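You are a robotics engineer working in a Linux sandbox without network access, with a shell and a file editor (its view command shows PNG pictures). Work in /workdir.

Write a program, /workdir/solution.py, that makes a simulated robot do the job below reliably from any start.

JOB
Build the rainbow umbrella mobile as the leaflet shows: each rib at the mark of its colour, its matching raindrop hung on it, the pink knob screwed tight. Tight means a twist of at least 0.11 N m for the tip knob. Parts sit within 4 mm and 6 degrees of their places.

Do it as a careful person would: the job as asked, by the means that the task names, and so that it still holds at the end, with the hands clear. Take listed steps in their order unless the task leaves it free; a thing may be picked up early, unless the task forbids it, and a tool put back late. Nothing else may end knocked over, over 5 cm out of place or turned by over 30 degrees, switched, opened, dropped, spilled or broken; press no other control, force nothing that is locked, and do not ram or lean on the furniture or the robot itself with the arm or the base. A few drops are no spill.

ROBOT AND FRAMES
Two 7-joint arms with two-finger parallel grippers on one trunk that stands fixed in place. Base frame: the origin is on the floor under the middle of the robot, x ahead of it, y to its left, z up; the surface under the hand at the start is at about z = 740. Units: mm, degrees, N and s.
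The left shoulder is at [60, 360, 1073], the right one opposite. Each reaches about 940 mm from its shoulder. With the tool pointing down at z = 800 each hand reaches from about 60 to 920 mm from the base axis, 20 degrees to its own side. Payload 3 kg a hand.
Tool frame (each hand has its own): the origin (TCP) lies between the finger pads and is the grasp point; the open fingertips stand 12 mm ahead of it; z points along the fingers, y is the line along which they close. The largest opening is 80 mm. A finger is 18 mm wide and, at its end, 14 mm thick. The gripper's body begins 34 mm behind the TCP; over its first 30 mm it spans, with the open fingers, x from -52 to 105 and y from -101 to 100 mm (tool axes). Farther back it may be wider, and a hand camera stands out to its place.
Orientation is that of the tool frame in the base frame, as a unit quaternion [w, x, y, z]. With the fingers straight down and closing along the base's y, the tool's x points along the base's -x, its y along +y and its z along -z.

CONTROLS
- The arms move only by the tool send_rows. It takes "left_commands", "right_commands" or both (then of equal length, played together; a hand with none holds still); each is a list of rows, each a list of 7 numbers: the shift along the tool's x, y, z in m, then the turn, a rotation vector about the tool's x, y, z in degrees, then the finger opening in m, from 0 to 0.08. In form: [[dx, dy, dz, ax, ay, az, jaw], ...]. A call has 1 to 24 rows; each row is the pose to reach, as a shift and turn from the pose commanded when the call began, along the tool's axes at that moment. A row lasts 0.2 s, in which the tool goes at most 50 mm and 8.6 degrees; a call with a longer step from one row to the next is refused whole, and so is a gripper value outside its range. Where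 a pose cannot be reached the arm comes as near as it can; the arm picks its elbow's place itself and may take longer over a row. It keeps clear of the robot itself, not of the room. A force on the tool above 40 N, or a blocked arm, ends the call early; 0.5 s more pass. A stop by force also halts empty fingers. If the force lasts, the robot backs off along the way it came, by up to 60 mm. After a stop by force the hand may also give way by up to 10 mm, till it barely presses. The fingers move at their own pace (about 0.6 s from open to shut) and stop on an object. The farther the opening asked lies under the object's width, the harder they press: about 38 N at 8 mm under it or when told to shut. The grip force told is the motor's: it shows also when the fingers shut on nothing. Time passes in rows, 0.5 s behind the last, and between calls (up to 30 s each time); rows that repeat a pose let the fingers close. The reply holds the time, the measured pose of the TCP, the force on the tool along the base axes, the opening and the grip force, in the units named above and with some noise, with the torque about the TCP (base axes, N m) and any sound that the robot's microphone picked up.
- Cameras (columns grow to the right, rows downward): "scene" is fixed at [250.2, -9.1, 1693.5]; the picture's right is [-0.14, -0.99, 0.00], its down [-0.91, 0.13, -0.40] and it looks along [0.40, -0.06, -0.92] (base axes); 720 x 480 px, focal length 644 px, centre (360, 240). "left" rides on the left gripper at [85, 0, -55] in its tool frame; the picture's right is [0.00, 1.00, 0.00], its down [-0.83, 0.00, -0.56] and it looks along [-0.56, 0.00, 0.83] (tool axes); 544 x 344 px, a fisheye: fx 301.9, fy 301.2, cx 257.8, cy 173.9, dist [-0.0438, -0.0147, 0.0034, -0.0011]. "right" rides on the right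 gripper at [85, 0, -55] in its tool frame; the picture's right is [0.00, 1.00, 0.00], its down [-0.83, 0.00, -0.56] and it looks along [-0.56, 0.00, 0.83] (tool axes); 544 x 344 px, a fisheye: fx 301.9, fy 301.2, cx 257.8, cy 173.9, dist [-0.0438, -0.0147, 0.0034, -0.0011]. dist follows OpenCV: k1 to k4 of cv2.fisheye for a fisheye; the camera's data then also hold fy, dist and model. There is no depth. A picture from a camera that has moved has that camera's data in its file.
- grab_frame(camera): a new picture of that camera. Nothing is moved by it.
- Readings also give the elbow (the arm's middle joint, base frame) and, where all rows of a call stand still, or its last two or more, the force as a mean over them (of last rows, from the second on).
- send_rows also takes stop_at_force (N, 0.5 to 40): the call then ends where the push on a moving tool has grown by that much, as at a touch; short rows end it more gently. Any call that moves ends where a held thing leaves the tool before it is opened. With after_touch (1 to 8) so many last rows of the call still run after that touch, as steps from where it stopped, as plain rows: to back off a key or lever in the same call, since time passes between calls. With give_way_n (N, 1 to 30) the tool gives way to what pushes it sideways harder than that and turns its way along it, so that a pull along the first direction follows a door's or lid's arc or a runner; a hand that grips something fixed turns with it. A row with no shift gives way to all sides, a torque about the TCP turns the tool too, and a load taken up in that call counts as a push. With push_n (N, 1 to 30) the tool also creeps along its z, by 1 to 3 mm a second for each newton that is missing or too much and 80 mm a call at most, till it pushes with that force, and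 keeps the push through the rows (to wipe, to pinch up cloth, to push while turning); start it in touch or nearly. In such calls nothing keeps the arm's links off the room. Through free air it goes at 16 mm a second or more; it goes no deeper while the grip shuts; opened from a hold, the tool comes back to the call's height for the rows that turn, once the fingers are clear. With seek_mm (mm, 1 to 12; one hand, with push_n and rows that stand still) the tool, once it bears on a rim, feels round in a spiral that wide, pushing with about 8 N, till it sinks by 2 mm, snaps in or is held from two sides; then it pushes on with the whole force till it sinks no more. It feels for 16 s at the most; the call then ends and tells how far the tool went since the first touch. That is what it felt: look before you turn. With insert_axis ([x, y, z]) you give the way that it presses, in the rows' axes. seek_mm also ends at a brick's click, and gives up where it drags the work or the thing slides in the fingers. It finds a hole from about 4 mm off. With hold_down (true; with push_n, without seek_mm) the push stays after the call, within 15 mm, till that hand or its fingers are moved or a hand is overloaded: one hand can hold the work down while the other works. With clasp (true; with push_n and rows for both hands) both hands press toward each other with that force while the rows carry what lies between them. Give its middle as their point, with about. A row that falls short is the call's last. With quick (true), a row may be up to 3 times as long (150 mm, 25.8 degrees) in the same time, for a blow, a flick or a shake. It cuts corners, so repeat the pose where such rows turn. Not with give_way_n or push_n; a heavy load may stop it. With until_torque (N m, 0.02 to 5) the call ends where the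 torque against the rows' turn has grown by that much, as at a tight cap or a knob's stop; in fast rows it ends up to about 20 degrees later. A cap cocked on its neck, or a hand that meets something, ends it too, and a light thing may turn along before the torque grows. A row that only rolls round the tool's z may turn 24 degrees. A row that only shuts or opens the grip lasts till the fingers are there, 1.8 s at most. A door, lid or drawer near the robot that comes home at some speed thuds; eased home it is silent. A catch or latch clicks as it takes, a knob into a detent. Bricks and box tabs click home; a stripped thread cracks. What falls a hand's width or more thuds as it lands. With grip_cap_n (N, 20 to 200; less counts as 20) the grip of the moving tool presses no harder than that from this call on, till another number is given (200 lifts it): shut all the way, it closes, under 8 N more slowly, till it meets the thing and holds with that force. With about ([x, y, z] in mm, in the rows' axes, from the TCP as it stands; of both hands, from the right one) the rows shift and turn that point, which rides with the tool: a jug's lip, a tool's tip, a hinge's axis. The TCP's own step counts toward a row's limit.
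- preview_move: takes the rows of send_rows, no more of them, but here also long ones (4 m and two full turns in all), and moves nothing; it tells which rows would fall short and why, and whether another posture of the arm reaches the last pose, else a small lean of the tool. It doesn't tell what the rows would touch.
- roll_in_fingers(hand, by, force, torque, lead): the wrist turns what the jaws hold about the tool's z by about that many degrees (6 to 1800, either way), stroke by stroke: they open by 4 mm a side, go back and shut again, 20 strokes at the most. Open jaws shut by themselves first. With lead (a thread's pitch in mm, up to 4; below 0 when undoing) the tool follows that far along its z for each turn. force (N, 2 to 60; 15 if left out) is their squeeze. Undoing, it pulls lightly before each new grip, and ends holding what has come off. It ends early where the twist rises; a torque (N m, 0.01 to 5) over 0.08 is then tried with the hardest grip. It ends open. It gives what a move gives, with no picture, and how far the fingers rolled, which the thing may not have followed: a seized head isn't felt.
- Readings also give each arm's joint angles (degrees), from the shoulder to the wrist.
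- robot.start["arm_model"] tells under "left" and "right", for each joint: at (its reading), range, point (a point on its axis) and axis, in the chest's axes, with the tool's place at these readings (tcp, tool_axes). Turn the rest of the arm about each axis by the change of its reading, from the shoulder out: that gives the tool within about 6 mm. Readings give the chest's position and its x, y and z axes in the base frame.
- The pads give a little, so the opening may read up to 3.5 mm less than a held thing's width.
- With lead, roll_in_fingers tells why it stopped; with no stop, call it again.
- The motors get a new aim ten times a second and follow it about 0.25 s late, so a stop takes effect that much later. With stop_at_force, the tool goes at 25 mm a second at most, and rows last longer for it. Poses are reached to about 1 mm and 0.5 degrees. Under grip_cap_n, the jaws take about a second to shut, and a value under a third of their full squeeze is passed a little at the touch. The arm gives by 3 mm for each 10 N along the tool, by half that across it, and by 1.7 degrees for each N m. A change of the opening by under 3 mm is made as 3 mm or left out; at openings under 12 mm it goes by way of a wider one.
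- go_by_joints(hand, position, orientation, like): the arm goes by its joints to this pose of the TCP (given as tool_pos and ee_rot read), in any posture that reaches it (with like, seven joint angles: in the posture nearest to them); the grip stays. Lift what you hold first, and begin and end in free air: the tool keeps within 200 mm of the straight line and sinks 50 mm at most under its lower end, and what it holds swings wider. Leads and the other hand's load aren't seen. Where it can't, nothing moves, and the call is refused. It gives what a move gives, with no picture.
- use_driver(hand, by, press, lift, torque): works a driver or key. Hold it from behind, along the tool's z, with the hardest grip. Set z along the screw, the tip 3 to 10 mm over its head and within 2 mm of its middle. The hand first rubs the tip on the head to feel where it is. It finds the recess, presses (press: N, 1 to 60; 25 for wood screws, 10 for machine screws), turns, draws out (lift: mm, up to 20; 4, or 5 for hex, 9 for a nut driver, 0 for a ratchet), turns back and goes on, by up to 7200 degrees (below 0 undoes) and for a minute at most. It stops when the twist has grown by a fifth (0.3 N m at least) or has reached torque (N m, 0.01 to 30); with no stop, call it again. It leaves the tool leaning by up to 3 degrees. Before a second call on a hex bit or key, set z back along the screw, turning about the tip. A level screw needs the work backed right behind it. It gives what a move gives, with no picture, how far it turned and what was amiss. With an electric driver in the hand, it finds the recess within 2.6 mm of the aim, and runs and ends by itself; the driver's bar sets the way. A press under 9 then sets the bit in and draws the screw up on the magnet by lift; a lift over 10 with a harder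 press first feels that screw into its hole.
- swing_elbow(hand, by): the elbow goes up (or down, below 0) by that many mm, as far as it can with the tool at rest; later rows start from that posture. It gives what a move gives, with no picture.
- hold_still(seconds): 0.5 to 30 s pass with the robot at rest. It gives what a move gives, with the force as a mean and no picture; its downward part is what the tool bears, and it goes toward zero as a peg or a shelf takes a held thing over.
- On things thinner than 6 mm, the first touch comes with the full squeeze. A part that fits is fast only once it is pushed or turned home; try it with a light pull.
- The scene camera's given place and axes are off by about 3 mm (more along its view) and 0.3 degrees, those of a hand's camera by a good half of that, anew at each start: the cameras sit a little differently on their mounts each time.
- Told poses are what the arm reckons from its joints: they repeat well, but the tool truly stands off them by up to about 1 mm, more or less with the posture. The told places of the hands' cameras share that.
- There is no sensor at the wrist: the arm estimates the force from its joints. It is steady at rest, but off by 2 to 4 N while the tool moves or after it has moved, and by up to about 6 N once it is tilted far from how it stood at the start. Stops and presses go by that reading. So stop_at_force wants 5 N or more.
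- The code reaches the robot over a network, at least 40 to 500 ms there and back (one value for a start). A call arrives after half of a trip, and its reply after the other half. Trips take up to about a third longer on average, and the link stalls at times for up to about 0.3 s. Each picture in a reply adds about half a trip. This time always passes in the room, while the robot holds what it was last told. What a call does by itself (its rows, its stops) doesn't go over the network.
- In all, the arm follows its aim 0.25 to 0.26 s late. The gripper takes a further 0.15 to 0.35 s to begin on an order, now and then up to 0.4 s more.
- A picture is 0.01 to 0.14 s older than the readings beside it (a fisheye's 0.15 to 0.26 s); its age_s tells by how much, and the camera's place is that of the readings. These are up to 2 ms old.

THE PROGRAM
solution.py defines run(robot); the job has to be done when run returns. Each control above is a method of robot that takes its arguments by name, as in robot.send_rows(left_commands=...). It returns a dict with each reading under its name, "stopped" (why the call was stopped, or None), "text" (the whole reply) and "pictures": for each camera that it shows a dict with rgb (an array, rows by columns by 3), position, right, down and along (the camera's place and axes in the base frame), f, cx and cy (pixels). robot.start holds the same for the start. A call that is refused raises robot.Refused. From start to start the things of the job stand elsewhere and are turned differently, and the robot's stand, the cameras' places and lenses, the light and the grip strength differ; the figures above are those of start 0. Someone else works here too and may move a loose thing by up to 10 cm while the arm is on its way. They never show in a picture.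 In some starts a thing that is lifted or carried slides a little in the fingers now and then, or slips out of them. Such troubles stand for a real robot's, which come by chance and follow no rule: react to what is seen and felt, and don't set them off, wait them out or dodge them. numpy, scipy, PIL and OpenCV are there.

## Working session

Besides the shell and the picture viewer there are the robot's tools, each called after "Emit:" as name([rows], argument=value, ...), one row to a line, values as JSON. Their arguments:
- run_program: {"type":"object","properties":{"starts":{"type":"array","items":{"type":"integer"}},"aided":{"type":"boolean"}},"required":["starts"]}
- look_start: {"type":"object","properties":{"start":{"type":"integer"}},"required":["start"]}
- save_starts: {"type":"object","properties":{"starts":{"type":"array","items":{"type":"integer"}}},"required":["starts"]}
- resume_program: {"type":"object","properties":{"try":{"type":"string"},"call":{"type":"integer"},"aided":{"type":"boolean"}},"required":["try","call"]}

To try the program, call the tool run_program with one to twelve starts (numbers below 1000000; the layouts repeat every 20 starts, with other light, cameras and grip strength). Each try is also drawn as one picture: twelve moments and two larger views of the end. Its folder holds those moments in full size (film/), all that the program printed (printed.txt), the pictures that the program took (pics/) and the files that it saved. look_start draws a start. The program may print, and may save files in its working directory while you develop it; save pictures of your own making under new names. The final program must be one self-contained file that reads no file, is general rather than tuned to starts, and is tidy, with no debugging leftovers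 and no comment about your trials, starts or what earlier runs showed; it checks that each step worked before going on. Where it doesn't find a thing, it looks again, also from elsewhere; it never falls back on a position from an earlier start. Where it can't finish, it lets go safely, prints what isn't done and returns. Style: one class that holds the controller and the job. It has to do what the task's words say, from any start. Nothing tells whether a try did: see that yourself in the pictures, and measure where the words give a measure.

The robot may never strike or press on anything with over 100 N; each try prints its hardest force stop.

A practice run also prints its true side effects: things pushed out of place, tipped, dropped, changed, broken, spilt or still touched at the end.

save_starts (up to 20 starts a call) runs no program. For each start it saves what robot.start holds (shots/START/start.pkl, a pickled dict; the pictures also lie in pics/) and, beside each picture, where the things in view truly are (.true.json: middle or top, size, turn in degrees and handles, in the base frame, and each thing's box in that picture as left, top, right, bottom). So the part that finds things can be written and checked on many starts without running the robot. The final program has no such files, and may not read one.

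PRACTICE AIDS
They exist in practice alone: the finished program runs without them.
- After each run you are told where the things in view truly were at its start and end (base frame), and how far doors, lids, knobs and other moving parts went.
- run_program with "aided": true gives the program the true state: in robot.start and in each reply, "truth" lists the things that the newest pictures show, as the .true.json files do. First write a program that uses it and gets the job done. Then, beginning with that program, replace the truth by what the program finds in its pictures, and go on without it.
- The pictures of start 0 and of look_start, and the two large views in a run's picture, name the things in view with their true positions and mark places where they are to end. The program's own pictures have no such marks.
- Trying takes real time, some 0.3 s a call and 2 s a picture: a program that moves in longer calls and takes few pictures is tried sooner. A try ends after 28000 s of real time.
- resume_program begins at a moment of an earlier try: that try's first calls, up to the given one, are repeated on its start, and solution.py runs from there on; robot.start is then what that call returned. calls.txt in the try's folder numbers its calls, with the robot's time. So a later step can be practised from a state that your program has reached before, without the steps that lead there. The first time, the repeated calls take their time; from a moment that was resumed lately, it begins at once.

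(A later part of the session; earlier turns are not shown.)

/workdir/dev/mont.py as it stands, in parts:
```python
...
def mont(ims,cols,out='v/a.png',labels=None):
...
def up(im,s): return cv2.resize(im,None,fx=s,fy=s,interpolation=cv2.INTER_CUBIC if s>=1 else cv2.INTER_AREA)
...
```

```bash
cd /workdir && cat src/2_vision.py && cat dev/t1.py && cat dev/base.py && cat dev/e4.py
```

```text
# ------------------------------------------------------------------ pictures
# A view is a white-balanced picture with its lens and the poses of its camera and its hand.
# A thing is a dict with a shape, a pose and a tone (a colour's index, PINK or DARK).

CAMERA = shift(85.0, 0.0, -54.65) @ turn(y=-34.25) @ turn(z=90.0)      # in the tool frame


def thing(form, pose, tone=None):
    return {"shape": form, "pose": pose, "tone": tone}


def project(view, points):
    """Pixel places of points in a fisheye picture."""
    x, y, z = np.moveaxis(carry(inv(view["pose"]), points), -1, 0)
    radius = np.maximum(np.hypot(x, y), 1e-9)
    angle = np.minimum(np.arctan2(radius, z), 1.3)
    scale = angle * np.polyval([*view["dist"][::-1], 1.0], angle ** 2) / radius
    return np.stack([x * scale, y * scale], -1) * view["focal"] + view["centre"]


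def in_picture(view, pixels, border=4):
    size = np.array(view["rgb"].shape[1::-1])
    return ((pixels > border) & (pixels < size - 1 - border)).all(-1) \
        & (norm(pixels - view["centre"], axis=-1) < 292)


def sample(image, pixels, how=cv2.INTER_LINEAR):
    return cv2.remap(image, pixels.astype(np.float32), None, how, borderMode=cv2.BORDER_REPLICATE)


def hidden(points, eye, things):
    """Which points lie behind the solids of these things, seen from `eye`."""
    behind = np.zeros(len(points), bool)
    for item in things:
        for pose, low, high, cells in item["shape"]["solids"]:
            back = inv(item["pose"] @ pose)
            start, end = carry(back, points), carry(back, eye)
            if np.all((end > low) & (end < high)):
                continue
            ray = end - start + 1e-9
            a, b = (low - start) / ray, (high - start) / ray
            enter = np.maximum(np.minimum(a, b).max(1), 0.0)
            leave = np.minimum(np.maximum(a, b).min(1), 1.0)
            hit = np.flatnonzero((enter < leave) & ~behind)
            if cells is not None and len(hit):
                parts = np.linspace(enter[hit], leave[hit], 14, axis=1)[..., None]
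                inside = start[hit, None] + parts * ray[hit, None]
                index = np.round((inside - low) * 4).astype(int)
                hit = hit[cells[index[..., 2], index[..., 0]].any(1)]
            behind[hit] = True
    return behind


def hue_and_saturation(rgb):
    hsv = cv2.cvtColor(np.clip(rgb, 1.0, None).astype(np.float32), cv2.COLOR_RGB2HSV)
    return hsv[..., 0], hsv[..., 1]


def likeness(rgb, tone):
    """From 0 to 1: how well colours match the hue of a tone."""
    hue, saturation = hue_and_saturation(rgb)
    width = np.array([16.0, 11.0, 13.0, 35.0, 25.0, 22.0, 28.0, 22.0])[tone]
    return np.exp(-(wrap(hue - HUES[tone]) / width) ** 2) * np.clip((saturation - 0.12) / 0.25, 0, 1)


def white_balance(rgb):
    """The colour of the bright, nearly grey and unclipped part of a picture."""
    pixels = cv2.GaussianBlur(rgb.astype(np.float32), (0, 0), 1.0).reshape(-1, 3)
    pixels = pixels[(pixels.max(1) < 250) & (pixels.min(1) > 0.65 * pixels.max(1))]
    pixels = pixels[pixels.min(1) >= np.percentile(pixels.min(1), 60)]
    return np.median(pixels / pixels.mean(1, keepdims=True), 0)


# ------------------------------------------------------------------ fitting outlines

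def match_edges(view, item, reach, others):
    """Looks for a thing's outline within `reach` pixels of where its pose puts it.

    Gives the outline's visible points, the pixels by which each moves across the edge for a mm,
    the distance to the edge found and that edge's weight (0 where there is none).
    """
    form, pose, eye = item["shape"], item["pose"], spot(view["pose"])
    edges = form["edges"] @ pose[:3, :3].T
    edges[:, 0] += spot(pose)
    sight = eye - edges[:, 0]
    keep = (edges[:, 2] * sight).sum(1) * (edges[:, 3] * sight).sum(1) < 0
    keep &= in_picture(view, project(view, edges[:, 0]))
    keep[keep] = ~hidden(edges[keep, 0] + 0.35 * unit(edges[keep, 4]), eye, [item, *others])
    points, tones = edges[keep, 0], np.broadcast_to(form.get("tones", item["tone"]), len(keep))[keep]
    if not len(points):
        return points, points, np.zeros(0), np.zeros(0)
    pixels = project(view, points)
    slope = np.stack([project(view, points + 0.1 * axis) - pixels for axis in np.eye(3)], 2) * 10
    ahead = unit(np.einsum("nij,nj->ni", slope, edges[keep, 1]))
    across = ahead[:, ::-1] * [1, -1]
    across *= np.sign(np.einsum("ni,nij,nj->n", across, slope, edges[keep, 4]))[:, None]

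    steps = np.arange(-reach - 2.0, reach + 2.01, 0.5)
    line = pixels[:, None] + steps[:, None] * across[:, None]
    profile = np.mean([sample(view["rgb"], line + k * ahead[:, None], cv2.INTER_CUBIC)
                       for k in (-0.8, 0.0, 0.8)], 0)
    strength = norm(profile[:, 5:-2] - profile[:, 2:-5], axis=2)
    strength = (strength[:, 1:] + strength[:, :-1]) / 2
    inner, outer = profile[:, :-6], profile[:, 6:]
    dark, tint = (tones == DARK)[:, None], np.minimum(tones, PINK)[:, None]
    darker = (outer.sum(2) - inner.sum(2)) / np.maximum(outer.sum(2), 30.0)
    fitting = np.where(dark, np.clip(2.5 * darker, 0, 1),
                       np.clip(likeness(inner, tint) - 0.8 * likeness(outer, tint), 0, 1))[:, 1:-1]
    before, here, after = strength[:, :-2], strength[:, 1:-1], strength[:, 2:]
    steps = steps[4:-4]
    score = np.sqrt(here) * fitting * ((here >= before) & (here > after) & (here > 7) & (fitting > 0.15))
    best = (score * (1 - 0.5 * (steps / reach) ** 2)).argmax(1)
    at = np.arange(len(best)), best
    bend = np.minimum(before[at] - 2 * here[at] + after[at], -1e-6)
    offset = steps[best] + np.clip(0.25 * (before[at] - after[at]) / bend, -0.25, 0.25)
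    return points, np.einsum("ni,nij->nj", across, slope), offset, np.minimum(score[at] / 3.5, 1.0)


def fit(views, items, slack, others=(), reaches=(6, 4, 2.5, 2), frame=None):
    """Moves things as one body till their outlines lie on the edges in the views.

    `slack` tells how far off the six coordinates of `frame` (else of the first thing) may be.
    Gives the motion in the base frame, the share of the outline found and the points found.
    """
    frame = items[0]["pose"] if frame is None else frame
    stiffness = np.diag(1.0 / np.square(slack))
    step, motion, share, found = np.zeros(6), np.eye(4), 0.0, 0
    for reach in reaches:
        moved = [{**item, "pose": motion @ item["pose"]} for item in items]
        matches = [match_edges(view, item, reach,
                               [*view["hands"], *others, *(m for m in moved if m is not item)])
                   for view in views for item in moved]
        points, slopes, offsets, weights = (np.concatenate(part) for part in zip(*matches))
        if np.count_nonzero(weights) < 8:
            return motion, 0.0, 0
        now = motion @ frame
        rows = np.hstack([slopes @ now[:3, :3],
                          np.radians(np.cross(points - spot(now), slopes) @ now[:3, :3])])
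        change = np.zeros(6)
        for scale in np.geomspace(reach, max(0.5, reach / 4), 8):
            weight = weights / (1 + ((offsets - rows @ change) / scale) ** 2) ** 2
            change = np.linalg.solve(rows.T @ (rows * weight[:, None]) + stiffness,
                                     rows.T @ (weight * offsets) - stiffness @ step)
        step = untwist(twist(step) @ twist(change))
        motion = frame @ twist(step) @ inv(frame)
        found = np.count_nonzero((weights > 0) & (abs(offsets - rows @ change) < 1.0))
        share = found / len(points)
    return motion, share, found


# ------------------------------------------------------------------ searching the table

CELL = 2.0
GRID = np.stack(np.meshgrid(np.arange(280, 960, CELL), np.arange(-560, 360, CELL), indexing="ij"), -1)


def plan(view, height):
    """The picture laid out on a level plane, and where it shows that plane."""
    points = np.dstack([GRID, np.full(GRID.shape[:2], height)])
    pixels, sparse = project(view, points), points[2::4, 2::4]
    behind = hidden(sparse.reshape(-1, 3), spot(view["pose"]), view["hands"]).reshape(sparse.shape[:2])
    behind = cv2.resize(cv2.dilate(behind.astype(np.uint8), np.ones((3, 3))), GRID.shape[1::-1])
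    return sample(view["rgb"], pixels), in_picture(view, pixels) & (behind == 0)


def paleness(views, height):
    """Near 0 where some view shows bare table, well below it on dark or coloured things."""
    layers = []
    for view in views:
        rgb, seen = plan(view, height)
        level = np.log(np.maximum(rgb.min(2), 12.0))
        layers.append(np.where(seen, level - np.percentile(level[seen], 75), np.nan))
    return np.array(layers)


def stencil(mask):
    return (mask / mask.sum()).astype(np.float32)


def offsets_within(radius):
    return np.mgrid[-radius:radius + 1:CELL, -radius:radius + 1:CELL]


def smooth(image, kernel):
    return cv2.filter2D(image.astype(np.float32), -1, kernel.astype(np.float32))


def peaks(score, count, apart=30):
    """The cells with the highest scores, some way apart."""
    score, cells = score.copy(), []
    for _ in range(count):
        cells.append(np.unravel_index(score.argmax(), score.shape))
        score[norm(GRID - GRID[cells[-1]], axis=2) < apart] = -np.inf
    return cells


def rack_guesses(views, form):
    """Dark oblongs of a rack's size with pale table on all four sides."""
    pale = np.nan_to_num(np.fmax.reduce(paleness(views, TABLE + RACK_HEIGHT)), nan=-0.6)
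    half, (x, y), scores = form["solids"][0][2], offsets_within(150), []
    yaws = np.arange(-18, 19, 3)
    for yaw in np.radians(yaws):
        u, v = x * np.cos(yaw) + y * np.sin(yaw), y * np.cos(yaw) - x * np.sin(yaw)
        sides = []
        for a, b, length, width in ((u, v, half[0], half[1]), (v, u, half[1], half[0])):
            for sign in (-1, 1):
                band = (abs(b) < width) & (abs(sign * a - length) < 12)
                sides.append(smooth(pale, stencil(band & (sign * a > length))
                                    - stencil(band & (sign * a < length))))
        scores.append(np.mean(sides, 0) + np.min(sides, 0))
    return [shift(*GRID[cell], TABLE + RACK_HEIGHT) @ turn(z=yaws[np.argmax(scores, 0)[cell]])
            for cell in peaks(np.max(scores, 0), 3)]


def stand_guesses(views):
    """Places round which the hues go once through the rainbow, as on the hub."""
    x, y = offsets_within(40)
    wheel = stencil(abs(np.hypot(x, y) - 33) < 3.5) * np.exp(-1j * np.arctan2(y, x))
    total, count = 0.0, 0.0
    for view in views:
        rgb, seen = plan(view, TABLE + HUB_HEIGHT)
        hue, saturation = hue_and_saturation(rgb)
        phase = np.interp(hue, [*HUES[:7], HUES[0] + 360], np.linspace(0, 2 * np.pi, 8))
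        total = total + seen * np.clip((saturation - 0.12) / 0.25, 0, 1) * np.exp(1j * phase)
        count = count + seen
    field = total / np.maximum(count, 1)
    match = smooth(field.real, wheel.real) - smooth(field.imag, wheel.imag) \
        + 1j * (smooth(field.real, wheel.imag) + smooth(field.imag, wheel.real))
    return [shift(*GRID[cell], TABLE + HUB_HEIGHT) @ turn(z=-np.angle(match[cell], deg=True))
            for cell in peaks(abs(match), 3)]


def ring_guesses(views):
    """Dark grey discs with pale table all round."""
    x, y = offsets_within(34)
    radius, angle = np.hypot(x, y), np.degrees(np.arctan2(y, x))
    pale = np.nan_to_num(np.fmax.reduce(paleness(views, TABLE + RING_HEIGHT / 2)), nan=-0.6)
    round_it = [smooth(pale, stencil((abs(radius - 24) < 4) & (abs(wrap(angle - a)) < 30)))
                for a in range(0, 360, 60)]
    score = np.sort(round_it, 0)[1] - smooth(pale, stencil(abs(radius - 11) < 5))
    return [shift(*GRID[cell], TABLE) for cell in peaks(score, 4)]


def tone_map(views, tone, height):
    """How well the views agree that there is something of this tone at this height."""
    layers = [np.where(seen, likeness(rgb, tone), np.nan) for rgb, seen in (plan(v, height) for v in views)]
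    return np.nansum(layers, 0) / np.maximum(np.isfinite(layers).sum(0), min(2, len(views)))


def knob_guesses(views):
    """Pink blobs."""
    radius = np.hypot(*offsets_within(30))
    score = smooth(tone_map(views, PINK, TABLE + 12), stencil(radius < 11) - stencil(abs(radius - 25) < 4))
    return [shift(*GRID[cell], TABLE) for cell in peaks(score, 4)]


def face_tones(views, item, others):
    """How well the visible face of a flat part matches each of the seven colours."""
    outline = item["shape"]["skin"] * [1, 0, 1]
    middle = outline.mean(0) + [0, 0, 12]
    points, votes = carry(item["pose"], middle + 0.75 * (outline - middle)), []
    for view in views:
        pixels = project(view, points)
        seen = in_picture(view, pixels) & ~hidden(points, spot(view["pose"]), [*view["hands"], *others])
        if seen.any():
            votes.append(likeness(sample(view["rgb"], pixels[None, seen]), np.arange(7)[:, None]))
    return np.hstack(votes).mean(1) if votes else np.zeros(7)
import sys,pickle,json,time; sys.path.insert(0,'dev')
exec(open('src/1_geometry.py').read()+open('src/2_vision.py').read())
np.set_printoptions(suppress=True,linewidth=200,precision=2)
def mk(pic,opening=80,mount=np.eye(4),wb=None):
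    T=np.eye(4); u,_,vt=np.linalg.svd(np.array([pic['right'],pic['down'],pic['along']]).T); T[:3,:3]=u@vt; T[:3,3]=pic['position']
    tool=T@inv(CAMERA)
    wb=white_balance(pic['rgb']) if wb is None else wb
    return dict(rgb=(pic['rgb']/wb).astype(np.float32),pose=tool@mount@CAMERA,tool=tool,focal=np.array([pic['f'],pic['fy']]),centre=np.array([pic['cx'],pic['cy']])-0.5,dist=list(pic['dist']),hands=[thing(hand_shape(opening),tool)])
def calib(v,opening):
    m,s,n=fit([{**v,'hands':[]}],[thing(pads_shape(opening),v['tool'],DARK)],[2,2,2,.2,.2,.2],reaches=(12,8,4,2,2),frame=v['tool']@shift(*spot(CAMERA)))
    return inv(v['tool'])@inv(m)@v['tool'],s,n
if __name__=='__main__':
    cal=pickle.load(open('v/cal.pkl','rb')); C=shift(*spot(CAMERA))
    for run in cal:
        S=pickle.load(open(run+'/shots.pkl','rb'))
        for h,sl in (('left',slice(4,10)),('right',slice(10,16))):
            R=[]
            for s in S:
                if s['cam']==h:
                    M,sh,n=calib(mk(s),s['read'][h+'_grip_width']); R.append([*untwist(inv(C)@M@C),sh])
            print(run,h,np.median(R,0),np.std(R,0),'bundle',cal[run][sl])
    R=[]
    for s in range(20):
        d=pickle.load(open(f'shots/{s}/start.pkl','rb'))
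        for h in ('left','right'):
            M,sh,n=calib(mk(d['pictures'][h]),d[h+'_grip_width']); R.append([*untwist(inv(C)@M@C),sh])
    R=np.array(R); print(R.mean(0),R.std(0),R.min(0),R.max(0))
import numpy as np, cv2, pickle, time
from scipy.spatial.transform import Rotation as Rot
def q2R(q): return Rot.from_quat([q[1],q[2],q[3],q[0]]).as_matrix()
def R2q(R):
    q=Rot.from_matrix(R).as_quat(); return [float(q[3]),float(q[0]),float(q[1]),float(q[2])]
def Rz(a): return Rot.from_euler('z',a,degrees=True).as_matrix()
def Ry(a): return Rot.from_euler('y',a,degrees=True).as_matrix()
def Rx(a): return Rot.from_euler('x',a,degrees=True).as_matrix()
DOWN=np.diag([-1.,1,-1])
CAMP=np.array([85.,0,-55]); CAMA=np.array([-0.56,0,0.8285])
def look_pose(target,dist,az,el):
    # camera looks toward azimuth az, el degrees below the horizontal; the tool points steeper than the camera
    tilt=56-el
    R=Rz(az)@Ry(-tilt)@DOWN
    c=np.array(target,float)-dist*(R@CAMA)
    return c-R@CAMP,R
class Bot:
    def __init__(s,robot):
        s.r=robot; s.last=robot.start; s.jaw={'left':0.08,'right':0.08}; s.shots=[]; s.verbose=True
    def pose(s,h): return np.array(s.last[h+'_tool_pos'],float),q2R(s.last[h+'_ee_rot'])
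    def upd(s,rep):
        if 'left_tool_pos' in rep or 'right_tool_pos' in rep:
            s.last={**s.last,**rep}
        return rep
    def move(s,h,p,R=None,step=40,astep=8,jaw=None,hold=0,**kw):
        p0,R0=s.pose(h)
        if R is None: R=R0
        if jaw is not None: s.jaw[h]=jaw/1000
        p=np.array(p,float)
        rv=Rot.from_matrix(R0.T@R).as_rotvec(degrees=True)
        n=int(max(1,np.ceil(np.linalg.norm(p-p0)/step),np.ceil(np.linalg.norm(rv)/astep)))
        if n+hold>24:
            f=20/n
            s.move(h,p0+(p-p0)*f,R0@Rot.from_rotvec(rv*f,degrees=True).as_matrix(),step,astep,**kw)
            return s.move(h,p,R,step,astep,hold=hold,**kw)
        d=R0.T@(p-p0)/1000
        rows=[[*map(float,d*k/n),*map(float,rv*k/n),s.jaw[h]] for k in range(1,n+1)]
        rows+=[rows[-1]]*hold
        rep=s.upd(s.r.send_rows(**{h+'_commands':rows},**kw))
        p1,R1=s.pose(h)
        if s.verbose: print('move',h,np.round(p,1),'err',np.round(p1-p,1),np.round(Rot.from_matrix(R1@R.T).as_rotvec(degrees=True),1),'F',rep.get(h+'_ft_force'),'w',rep.get(h+'_grip_width'),'stop',rep['stopped'],'t',rep.get('clock'))
        return rep
    def shot(s,h,tag=''):
        rep=s.upd(s.r.grab_frame(camera=h))
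        pic=dict(rep['pictures'][h]); pic['tag']=tag; pic['cam']=h
        pic['read']={k:v for k,v in s.last.items() if k not in('pictures','text','arm_model')}
        s.shots.append(pic)
        return pic
    def save(s,name='shots.pkl'):
        pickle.dump(s.shots,open(name,'wb'))
def run(robot):
    b=Bot(robot); b.verbose=False
    try:
        for tilt,x,z in ((0,610,1060),(34,610,1050)):
            for h,y in (('left',120),('right',-230)):
                b.move(h,[x,y,z],Ry(tilt)@DOWN,hold=4); b.shot(h,'survey')
    finally:
        b.save()
```

```bash
cd /workdir && sed -i 's/strength = norm(profile\[:, 5:-2\] - profile\[:, 2:-5\], axis=2)/strength = norm(profile[:, 4:-1] - profile[:, 1:-4], axis=2)/' src/2_vision.py && time python3 dev/t1.py; cat dev/mont.py dev/geo.py
```

```text
runs/004_start0 left [-0.54  1.5  -0.33  0.05 -0.02 -0.08  0.99] [0.04 0.02 0.05 0.04 0.01 0.04 0.1 ] bundle [-0.18  1.49  0.15  0.03 -0.06 -0.12]
runs/004_start0 right [-1.01  0.21 -1.12 -0.08 -0.03  0.06  0.93] [0.05 0.03 0.08 0.06 0.01 0.04 0.06] bundle [-0.62  0.24 -0.61 -0.18 -0.3   0.06]
runs/004_start20 left [-1.16  0.08  2.26 -0.07  0.01  0.07  1.  ] [0.03 0.03 0.03 0.02 0.01 0.02 0.05] bundle [ 0.13  1.09  0.28  0.05 -0.07  0.33]
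runs/004_start20 right [-1.49  1.07  0.75  0.04 -0.01 -0.06  1.  ] [0.04 0.04 0.03 0.03 0.01 0.02 0.06] bundle [-0.19  0.97 -0.77  0.05 -0.24 -0.09]
runs/004_start40 left [-1.4   0.95  1.1   0.08 -0.   -0.08  0.95] [0.05 0.01 0.05 0.04 0.01 0.02 0.08] bundle [-1.15  1.24  0.64  0.03  0.03 -0.05]
runs/004_start40 right [-2.1   1.37  3.87 -0.07  0.03  0.    0.99] [0.04 0.04 0.05 0.04 0.01 0.02 0.05] bundle [-1.35  1.77  3.39 -0.07 -0.05  0.05]
[-1.73 -0.16  1.61  0.   -0.    0.    0.99] [1.54 0.84 2.26 0.06 0.02 0.05 0.02] [-5.23 -1.58 -4.45 -0.12 -0.06 -0.09  0.9 ] [2.27 1.66 6.45 0.11 0.04 0.09 1.  ]
import sys,pickle,cv2,numpy as np
def mont(ims,cols,out='v/a.png',labels=None):
    h=max(i.shape[0] for i in ims); w=max(i.shape[1] for i in ims)
    rows=(len(ims)+cols-1)//cols
    M=np.zeros((rows*h,cols*w,3),np.uint8)
    for k,i in enumerate(ims):
        i=np.ascontiguousarray(i)
        if labels: cv2.putText(i,str(labels[k]),(4,16),0,0.55,(255,0,255),2)
        M[k//cols*h:k//cols*h+i.shape[0],k%cols*w:k%cols*w+i.shape[1]]=i
    cv2.imwrite(out,M[:,:,::-1])
def up(im,s): return cv2.resize(im,None,fx=s,fy=s,interpolation=cv2.INTER_CUBIC if s>=1 else cv2.INTER_AREA)
if __name__=='__main__':
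    S=pickle.load(open(sys.argv[1],'rb'))
    idx=[int(x) for x in sys.argv[2].split(',')]
    s=float(sys.argv[3]); cols=int(sys.argv[4])
    mont([up(S[i]['rgb'][::-1,::-1].copy(),s) for i in idx],cols,labels=[f"{i} {S[i].get('tag','')}" for i in idx])
import numpy as np, cv2, pickle
def proj(pic,P):
    P=np.asarray(P,float); d=P-np.array(pic['position'])
    x=d@np.array(pic['right']); y=d@np.array(pic['down']); z=d@np.array(pic['along'])
    if pic.get('model')=='fisheye':
        r=np.hypot(x,y); t=np.arctan2(r,z); k=pic['dist']
        td=t*(1+k[0]*t**2+k[1]*t**4+k[2]*t**6+k[3]*t**8); s=td/np.maximum(r,1e-9)
        return np.stack([pic['cx']+pic['f']*x*s,pic['cy']+pic['fy']*y*s],-1)
    return np.stack([pic['cx']+pic['f']*x/z,pic['cy']+pic['f']*y/z],-1)
def rect(pic,o,u,v,ur,vr,s,grid=10):
    us=np.arange(ur[0],ur[1],1/s); vs=np.arange(vr[1],vr[0],-1/s)
    U,V=np.meshgrid(us,vs)
    P=np.array(o,float)+U[...,None]*np.array(u,float)+V[...,None]*np.array(v,float)
    uv=(proj(pic,P)-0.5).astype(np.float32)
    im=cv2.remap(pic['rgb'],uv[...,0],uv[...,1],cv2.INTER_CUBIC)
    if grid:
        ov=im.copy()
        for a in range(int(np.ceil(ur[0]/grid))*grid,int(ur[1]),grid):
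            x=int(round((a-ur[0])*s)); cv2.line(ov,(x,0),(x,im.shape[0]),(0,255,255),1)
        for a in range(int(np.ceil(vr[0]/grid))*grid,int(vr[1]),grid):
            y=int(round((vr[1]-a)*s)); cv2.line(ov,(0,y),(im.shape[1],y),(0,255,255),1)
        im=cv2.addWeighted(im,0.7,ov,0.3,0)
        for a in range(int(np.ceil(ur[0]/grid))*grid,int(ur[1]),grid):
            cv2.putText(im,str(a),(int(round((a-ur[0])*s))+2,im.shape[0]-4),0,0.4,(0,200,255),1)
        for a in range(int(np.ceil(vr[0]/grid))*grid,int(vr[1]),grid):
            cv2.putText(im,str(a),(2,int(round((vr[1]-a)*s))-2),0,0.4,(0,200,255),1)
    return im
real	0m6.476s
user	0m6.211s
sys	0m0.350s
```

Emit:
run_program(starts=[1,2,3,4,5,6,7,8])

```text
start 1: the program ran to its end; ended at 11 s after 8 calls; force stops 0; side effects: none; picture: runs/005_start1/film.png
truly, at the start (base frame, mm): mobile stand middle [661.0, -86.0, 824.0], turned 44.0 degrees; umbrella rib middle [495.0, 183.0, 779.0], turned 90.0 degrees; raindrop pendant middle [600.0, -287.0, 784.0], turned -90.0 degrees; umbrella rib middle [600.0, 183.0, 779.0], turned 90.0 degrees; raindrop pendant middle [664.0, -287.0, 784.0], turned -90.0 degrees; umbrella rib middle [705.0, 183.0, 779.0], turned 90.0 degrees; raindrop pendant middle [504.0, -223.0, 784.0], turned -90.0 degrees; umbrella rib middle [565.0, 183.0, 779.0], turned 90.0 degrees; raindrop pendant middle [568.0, -223.0, 784.0], turned -90.0 degrees; umbrella rib middle [670.0, 183.0, 779.0], turned 90.0 degrees; raindrop pendant middle [632.0, -223.0, 784.0], turned -90.0 degrees; umbrella rib middle [530.0, 183.0, 779.0], turned 90.0 degrees; raindrop pendant middle [696.0, -223.0, 784.0], turned -90.0 degrees; umbrella rib middle [635.0, 183.0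, 779.0], turned 90.0 degrees; raindrop pendant middle [536.0, -287.0, 784.0], turned -90.0 degrees; crown ring middle [567.0, 61.0, 746.0], turned 117.0 degrees
truly, at the end (base frame, mm): mobile stand middle [661.0, -86.0, 824.0], turned 44.0 degrees; umbrella rib middle [495.0, 183.0, 779.0], turned 90.0 degrees; raindrop pendant middle [600.0, -287.0, 784.0], turned -90.0 degrees; umbrella rib middle [600.0, 183.0, 779.0], turned 90.0 degrees; raindrop pendant middle [664.0, -287.0, 784.0], turned -90.0 degrees; umbrella rib middle [705.0, 183.0, 779.0], turned 90.0 degrees; raindrop pendant middle [504.0, -223.0, 784.0], turned -90.0 degrees; umbrella rib middle [565.0, 183.0, 779.0], turned 90.0 degrees; raindrop pendant middle [568.0, -223.0, 784.0], turned -90.0 degrees; umbrella rib middle [670.0, 183.0, 779.0], turned 90.0 degrees; raindrop pendant middle [632.0, -223.0, 784.0], turned -90.0 degrees; umbrella rib middle [530.0, 183.0, 779.0], turned 90.0 degrees; raindrop pendant middle [696.0, -223.0, 784.0], turned -90.0 degrees; umbrella rib middle [635.0, 183.0, 779.0], turned 90.0 degrees; raindrop pendant middle [536.0, -287.0, 784.0], turned -90.0 degrees; crown ring middle [567.0, 61.0, 746.0], turned 117.0 degrees

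start 2: the program ran to its end; ended at 12 s after 8 calls; force stops 0; side effects: none; picture: runs/005_start2/film.png
truly, at the start (base frame, mm): mobile stand middle [694.0, -203.0, 824.0], turned -7.0 degrees; umbrella rib middle [545.0, 83.0, 779.0], turned 90.0 degrees; raindrop pendant middle [650.0, -387.0, 784.0], turned -90.0 degrees; umbrella rib middle [650.0, 83.0, 779.0], turned 90.0 degrees; raindrop pendant middle [714.0, -387.0, 784.0], turned -90.0 degrees; umbrella rib middle [755.0, 83.0, 779.0], turned 90.0 degrees; raindrop pendant middle [554.0, -323.0, 784.0], turned -90.0 degrees; umbrella rib middle [615.0, 83.0, 779.0], turned 90.0 degrees; raindrop pendant middle [618.0, -323.0, 784.0], turned -90.0 degrees; umbrella rib middle [720.0, 83.0, 779.0], turned 90.0 degrees; raindrop pendant middle [682.0, -323.0, 784.0], turned -90.0 degrees; umbrella rib middle [580.0, 83.0, 779.0], turned 90.0 degrees; raindrop pendant middle [746.0, -323.0, 784.0], turned -90.0 degrees; umbrella rib middle [685.0, 83.0, 779.0], turned 90.0 degrees; raindrop pendant middle [586.0, -387.0, 784.0], turned -90.0 degrees; crown ring middle [623.0, -30.0, 746.0], turned -62.0 degrees
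truly, at the end (base frame, mm): mobile stand middle [694.0, -203.0, 824.0], turned -7.0 degrees; umbrella rib middle [545.0, 83.0, 779.0], turned 90.0 degrees; raindrop pendant middle [650.0, -387.0, 784.0], turned -90.0 degrees; umbrella rib middle [650.0, 83.0, 779.0], turned 90.0 degrees; raindrop pendant middle [714.0, -387.0, 784.0], turned -90.0 degrees; umbrella rib middle [755.0, 83.0, 779.0], turned 90.0 degrees; raindrop pendant middle [554.0, -323.0, 784.0], turned -90.0 degrees; umbrella rib middle [615.0, 83.0, 779.0], turned 90.0 degrees; raindrop pendant middle [618.0, -323.0, 784.0], turned -90.0 degrees; umbrella rib middle [720.0, 83.0, 779.0], turned 90.0 degrees; raindrop pendant middle [682.0, -323.0, 784.0], turned -90.0 degrees; umbrella rib middle [580.0, 83.0, 779.0], turned 90.0 degrees; raindrop pendant middle [746.0, -323.0, 784.0], turned -90.0 degrees; umbrella rib middle [685.0, 83.0, 779.0], turned 90.0 degrees; raindrop pendant middle [586.0, -387.0, 784.0], turned -90.0 degrees; crown ring middle [623.0, -30.0, 746.0], turned -62.0 degrees

start 3: the program ran to its end; ended at 11 s after 8 calls; force stops 0; side effects: none; picture: runs/005_start3/film.png
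truly, at the start (base frame, mm): mobile stand middle [729.0, -33.0, 824.0], turned 63.0 degrees; umbrella rib middle [545.0, 183.0, 779.0], turned 90.0 degrees; raindrop pendant middle [650.0, -287.0, 784.0], turned -90.0 degrees; umbrella rib middle [650.0, 183.0, 779.0], turned 90.0 degrees; raindrop pendant middle [714.0, -287.0, 784.0], turned -90.0 degrees; umbrella rib middle [755.0, 183.0, 779.0], turned 90.0 degrees; raindrop pendant middle [554.0, -223.0, 784.0], turned -90.0 degrees; umbrella rib middle [615.0, 183.0, 779.0], turned 90.0 degrees; raindrop pendant middle [618.0, -223.0, 784.0], turned -90.0 degrees; umbrella rib middle [720.0, 183.0, 779.0], turned 90.0 degrees; raindrop pendant middle [682.0, -223.0, 784.0], turned -90.0 degrees; umbrella rib middle [580.0, 183.0, 779.0], turned 90.0 degrees; raindrop pendant middle [746.0, -223.0, 784.0], turned -90.0 degrees; umbrella rib middle [685.0, 183.0, 779.0], turned 90.0 degrees; raindrop pendant middle [586.0, -287.0, 784.0], turned -90.0 degrees; crown ring middle [520.0, 54.0, 746.0], turned -22.0 degrees
truly, at the end (base frame, mm): mobile stand middle [729.0, -33.0, 824.0], turned 63.0 degrees; umbrella rib middle [545.0, 183.0, 779.0], turned 90.0 degrees; raindrop pendant middle [650.0, -287.0, 784.0], turned -90.0 degrees; umbrella rib middle [650.0, 183.0, 779.0], turned 90.0 degrees; raindrop pendant middle [714.0, -287.0, 784.0], turned -90.0 degrees; umbrella rib middle [755.0, 183.0, 779.0], turned 90.0 degrees; raindrop pendant middle [554.0, -223.0, 784.0], turned -90.0 degrees; umbrella rib middle [615.0, 183.0, 779.0], turned 90.0 degrees; raindrop pendant middle [618.0, -223.0, 784.0], turned -90.0 degrees; umbrella rib middle [720.0, 183.0, 779.0], turned 90.0 degrees;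 raindrop pendant middle [682.0, -223.0, 784.0], turned -90.0 degrees; umbrella rib middle [580.0, 183.0, 779.0], turned 90.0 degrees; raindrop pendant middle [746.0, -223.0, 784.0], turned -90.0 degrees; umbrella rib middle [685.0, 183.0, 779.0], turned 90.0 degrees; raindrop pendant middle [586.0, -287.0, 784.0], turned -90.0 degrees; crown ring middle [520.0, 54.0, 746.0], turned -22.0 degrees

start 4: the program ran to its end; ended at 9 s after 8 calls; force stops 0; side effects: none; picture: runs/005_start4/film.png
truly, at the start (base frame, mm): mobile stand middle [531.0, -134.0, 824.0], turned -175.0 degrees; umbrella rib middle [445.0, 133.0, 779.0], turned 90.0 degrees; raindrop pendant middle [550.0, -337.0, 784.0], turned -90.0 degrees; umbrella rib middle [550.0, 133.0, 779.0], turned 90.0 degrees; raindrop pendant middle [614.0, -337.0, 784.0], turned -90.0 degrees; umbrella rib middle [655.0, 133.0, 779.0], turned 90.0 degrees; raindrop pendant middle [454.0, -273.0, 784.0], turned -90.0 degrees; umbrella rib middle [515.0, 133.0, 779.0], turned 90.0 degrees; raindrop pendant middle [518.0, -273.0, 784.0], turned -90.0 degrees; umbrella rib middle [620.0, 133.0, 779.0], turned 90.0 degrees; raindrop pendant middle [582.0, -273.0, 784.0], turned -90.0 degrees; umbrella rib middle [480.0, 133.0, 779.0], turned 90.0 degrees; raindrop pendant middle [646.0, -273.0, 784.0], turned -90.0 degrees; umbrella rib middle [585.0, 133.0, 779.0], turned 90.0 degrees; raindrop pendant middle [486.0, -337.0, 784.0], turned -90.0 degrees; crown ring middle [412.0, 1.0, 746.0], turned -65.0 degrees
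truly, at the end (base frame, mm): mobile stand middle [531.0, -134.0, 824.0], turned -175.0 degrees; umbrella rib middle [445.0, 133.0, 779.0], turned 90.0 degrees; raindrop pendant middle [550.0, -337.0, 784.0], turned -90.0 degrees; umbrella rib middle [550.0, 133.0, 779.0], turned 90.0 degrees; raindrop pendant middle [614.0, -337.0, 784.0], turned -90.0 degrees; umbrella rib middle [655.0, 133.0, 779.0], turned 90.0 degrees; raindrop pendant middle [454.0, -273.0, 784.0], turned -90.0 degrees; umbrella rib middle [515.0, 133.0, 779.0], turned 90.0 degrees; raindrop pendant middle [518.0, -273.0, 784.0], turned -90.0 degrees; umbrella rib middle [620.0, 133.0, 779.0], turned 90.0 degrees; raindrop pendant middle [582.0, -273.0, 784.0], turned -90.0 degrees; umbrella rib middle [480.0, 133.0, 779.0], turned 90.0 degrees; raindrop pendant middle [646.0, -273.0, 784.0], turned -90.0 degrees; umbrella rib middle [585.0, 133.0, 779.0], turned 90.0 degrees; raindrop pendant middle [486.0, -337.0, 784.0], turned -90.0 degrees; crown ring middle [412.0, 1.0, 746.0], turned -65.0 degrees

start 5: the program ran to its end; ended at 11 s after 8 calls; force stops 0; side effects: none; picture: runs/005_start5/film.png
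truly, at the start (base frame, mm): mobile stand middle [622.0, -4.0, 824.0], turned -161.0 degrees; umbrella rib middle [495.0, 183.0, 779.0], turned 90.0 degrees; raindrop pendant middle [600.0, -287.0, 784.0], turned -90.0 degrees; umbrella rib middle [600.0, 183.0, 779.0], turned 90.0 degrees; raindrop pendant middle [664.0, -287.0, 784.0], turned -90.0 degrees; umbrella rib middle [705.0, 183.0, 779.0], turned 90.0 degrees; raindrop pendant middle [504.0, -223.0, 784.0], turned -90.0 degrees; umbrella rib middle [565.0, 183.0, 779.0], turned 90.0 degrees; raindrop pendant middle [568.0, -223.0, 784.0], turned -90.0 degrees; umbrella rib middle [670.0, 183.0, 779.0], turned 90.0 degrees; raindrop pendant middle [632.0, -223.0, 784.0], turned -90.0 degrees; umbrella rib middle [530.0, 183.0, 779.0], turned 90.0 degrees; raindrop pendant middle [696.0, -223.0, 784.0], turned -90.0 degrees; umbrella rib middle [635.0, 183.0, 779.0], turned 90.0 degrees; raindrop pendant middle [536.0, -287.0, 784.0], turned -90.0 degrees; crown ring middle [760.0, 34.0, 746.0], turned 20.0 degrees
truly, at the end (base frame, mm): mobile stand middle [622.0, -4.0, 824.0], turned -161.0 degrees; umbrella rib middle [495.0, 183.0, 779.0], turned 90.0 degrees; raindrop pendant middle [600.0, -287.0, 784.0], turned -90.0 degrees; umbrella rib middle [600.0, 183.0, 779.0], turned 90.0 degrees; raindrop pendant middle [664.0, -287.0, 784.0], turned -90.0 degrees; umbrella rib middle [705.0, 183.0, 779.0], turned 90.0 degrees; raindrop pendant middle [504.0, -223.0, 784.0], turned -90.0 degrees; umbrella rib middle [565.0, 183.0, 779.0], turned 90.0 degrees; raindrop pendant middle [568.0, -223.0, 784.0], turned -90.0 degrees; umbrella rib middle [670.0, 183.0, 779.0], turned 90.0 degrees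; raindrop pendant middle [632.0, -223.0, 784.0], turned -90.0 degrees; umbrella rib middle [530.0, 183.0, 779.0], turned 90.0 degrees; raindrop pendant middle [696.0, -223.0, 784.0], turned -90.0 degrees; umbrella rib middle [635.0, 183.0, 779.0], turned 90.0 degrees; raindrop pendant middle [536.0, -287.0, 784.0], turned -90.0 degrees; crown ring middle [760.0, 34.0, 746.0], turned 20.0 degrees

start 6: the program ran to its end; ended at 9 s after 8 calls; force stops 0; side effects: none; picture: runs/005_start6/film.png
truly, at the start (base frame, mm): mobile stand middle [696.0, -31.0, 824.0], turned 31.0 degrees; umbrella rib middle [495.0, 183.0, 779.0], turned 90.0 degrees; raindrop pendant middle [600.0, -287.0, 784.0], turned -90.0 degrees; umbrella rib middle [600.0, 183.0, 779.0], turned 90.0 degrees; raindrop pendant middle [664.0, -287.0, 784.0], turned -90.0 degrees; umbrella rib middle [705.0, 183.0, 779.0], turned 90.0 degrees; raindrop pendant middle [504.0, -223.0, 784.0], turned -90.0 degrees; umbrella rib middle [565.0, 183.0, 779.0], turned 90.0 degrees; raindrop pendant middle [568.0, -223.0, 784.0], turned -90.0 degrees; umbrella rib middle [670.0, 183.0, 779.0], turned 90.0 degrees; raindrop pendant middle [632.0, -223.0, 784.0], turned -90.0 degrees; umbrella rib middle [530.0, 183.0, 779.0], turned 90.0 degrees; raindrop pendant middle [696.0, -223.0, 784.0], turned -90.0 degrees; umbrella rib middle [635.0, 183.0, 779.0], turned 90.0 degrees; raindrop pendant middle [536.0, -287.0, 784.0], turned -90.0 degrees; crown ring middle [470.0, -44.0, 746.0], turned 167.0 degrees
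truly, at the end (base frame, mm): mobile stand middle [696.0, -31.0, 824.0], turned 31.0 degrees; umbrella rib middle [495.0, 183.0, 779.0], turned 90.0 degrees; raindrop pendant middle [600.0, -287.0, 784.0], turned -90.0 degrees; umbrella rib middle [600.0, 183.0, 779.0], turned 90.0 degrees; raindrop pendant middle [664.0, -287.0, 784.0], turned -90.0 degrees; umbrella rib middle [705.0, 183.0, 779.0], turned 90.0 degrees; raindrop pendant middle [504.0, -223.0, 784.0], turned -90.0 degrees; umbrella rib middle [565.0, 183.0, 779.0], turned 90.0 degrees; raindrop pendant middle [568.0, -223.0, 784.0], turned -90.0 degrees; umbrella rib middle [670.0, 183.0, 779.0], turned 90.0 degrees; raindrop pendant middle [632.0, -223.0, 784.0], turned -90.0 degrees; umbrella rib middle [530.0, 183.0, 779.0], turned 90.0 degrees; raindrop pendant middle [696.0, -223.0, 784.0], turned -90.0 degrees; umbrella rib middle [635.0, 183.0, 779.0], turned 90.0 degrees; raindrop pendant middle [536.0, -287.0, 784.0], turned -90.0 degrees; crown ring middle [470.0, -44.0, 746.0], turned 167.0 degrees

start 7: the program ran to its end; ended at 11 s after 8 calls; force stops 0; side effects: none; picture: runs/005_start7/film.png
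truly, at the start (base frame, mm): mobile stand middle [665.0, -96.0, 824.0], turned 156.0 degrees; umbrella rib middle [595.0, 133.0, 779.0], turned 90.0 degrees; raindrop pendant middle [700.0, -337.0, 784.0], turned -90.0 degrees; umbrella rib middle [700.0, 133.0, 779.0], turned 90.0 degrees; raindrop pendant middle [764.0, -337.0, 784.0], turned -90.0 degrees; umbrella rib middle [805.0, 133.0, 779.0], turned 90.0 degrees; raindrop pendant middle [604.0, -273.0, 784.0], turned -90.0 degrees; umbrella rib middle [665.0, 133.0, 779.0], turned 90.0 degrees; raindrop pendant middle [668.0, -273.0, 784.0], turned -90.0 degrees; umbrella rib middle [770.0, 133.0, 779.0], turned 90.0 degrees; raindrop pendant middle [732.0, -273.0, 784.0], turned -90.0 degrees; umbrella rib middle [630.0, 133.0, 779.0], turned 90.0 degrees; raindrop pendant middle [796.0, -273.0, 784.0], turned -90.0 degrees; umbrella rib middle [735.0, 133.0, 779.0], turned 90.0 degrees; raindrop pendant middle [636.0, -337.0, 784.0], turned -90.0 degrees; crown ring middle [538.0, -11.0, 746.0], turned 65.0 degrees
truly, at the end (base frame, mm): mobile stand middle [665.0, -96.0, 824.0], turned 156.0 degrees; umbrella rib middle [595.0, 133.0, 779.0], turned 90.0 degrees; raindrop pendant middle [700.0, -337.0, 784.0], turned -90.0 degrees; umbrella rib middle [700.0, 133.0, 779.0], turned 90.0 degrees; raindrop pendant middle [764.0, -337.0, 784.0], turned -90.0 degrees; umbrella rib middle [805.0, 133.0, 779.0], turned 90.0 degrees; raindrop pendant middle [604.0, -273.0, 784.0], turned -90.0 degrees; umbrella rib middle [665.0, 133.0, 779.0], turned 90.0 degrees; raindrop pendant middle [668.0, -273.0, 784.0], turned -90.0 degrees; umbrella rib middle [770.0, 133.0, 779.0], turned 90.0 degrees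; raindrop pendant middle [732.0, -273.0, 784.0], turned -90.0 degrees; umbrella rib middle [630.0, 133.0, 779.0], turned 90.0 degrees; raindrop pendant middle [796.0, -273.0, 784.0], turned -90.0 degrees; umbrella rib middle [735.0, 133.0, 779.0], turned 90.0 degrees; raindrop pendant middle [636.0, -337.0, 784.0], turned -90.0 degrees; crown ring middle [538.0, -11.0, 746.0], turned 65.0 degrees

start 8: the program ran to its end; ended at 10 s after 8 calls; force stops 0; side effects: none; picture: runs/005_start8/film.png
truly, at the start (base frame, mm): mobile stand middle [625.0, -15.0, 824.0], turned 160.0 degrees; umbrella rib middle [495.0, 183.0, 779.0], turned 90.0 degrees; raindrop pendant middle [600.0, -287.0, 784.0], turned -90.0 degrees; umbrella rib middle [600.0, 183.0, 779.0], turned 90.0 degrees; raindrop pendant middle [664.0, -287.0, 784.0], turned -90.0 degrees; umbrella rib middle [705.0, 183.0, 779.0], turned 90.0 degrees; raindrop pendant middle [504.0, -223.0, 784.0], turned -90.0 degrees; umbrella rib middle [565.0, 183.0, 779.0], turned 90.0 degrees; raindrop pendant middle [568.0, -223.0, 784.0], turned -90.0 degrees; umbrella rib middle [670.0, 183.0, 779.0], turned 90.0 degrees; raindrop pendant middle [632.0, -223.0, 784.0], turned -90.0 degrees; umbrella rib middle [530.0, 183.0, 779.0], turned 90.0 degrees; raindrop pendant middle [696.0, -223.0, 784.0], turned -90.0 degrees; umbrella rib middle [635.0, 183.0, 779.0], turned 90.0 degrees; raindrop pendant middle [536.0, -287.0, 784.0], turned -90.0 degrees; crown ring middle [758.0, -37.0, 746.0], turned 47.0 degrees
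truly, at the end (base frame, mm): mobile stand middle [625.0, -15.0, 824.0], turned 160.0 degrees; umbrella rib middle [495.0, 183.0, 779.0], turned 90.0 degrees; raindrop pendant middle [600.0, -287.0, 784.0], turned -90.0 degrees; umbrella rib middle [600.0, 183.0, 779.0], turned 90.0 degrees; raindrop pendant middle [664.0, -287.0, 784.0], turned -90.0 degrees; umbrella rib middle [705.0, 183.0, 779.0], turned 90.0 degrees; raindrop pendant middle [504.0, -223.0, 784.0], turned -90.0 degrees; umbrella rib middle [565.0, 183.0, 779.0], turned 90.0 degrees; raindrop pendant middle [568.0, -223.0, 784.0], turned -90.0 degrees; umbrella rib middle [670.0, 183.0, 779.0], turned 90.0 degrees; raindrop pendant middle [632.0, -223.0, 784.0], turned -90.0 degrees; umbrella rib middle [530.0, 183.0, 779.0], turned 90.0 degrees; raindrop pendant middle [696.0, -223.0, 784.0], turned -90.0 degrees; umbrella rib middle [635.0, 183.0, 779.0], turned 90.0 degrees; raindrop pendant middle [536.0, -287.0, 784.0], turned -90.0 degrees; crown ring middle [758.0, -37.0, 746.0], turned 47.0 degrees
```

```bash
cd /workdir && cat > dev/t0.py <<'EOF'
import sys,pickle; sys.path.insert(0,'dev')
from mont import *
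ims=[]
for s in (1,2,7):
    S=pickle.load(open(f'runs/005_start{s}/shots.pkl','rb'))
    ims+=[up(p['rgb'][::-1,::-1].copy(),0.75) for p in S]
mont(ims,4)
EOF
python3 dev/t0.py
```

```text
(no output)
```

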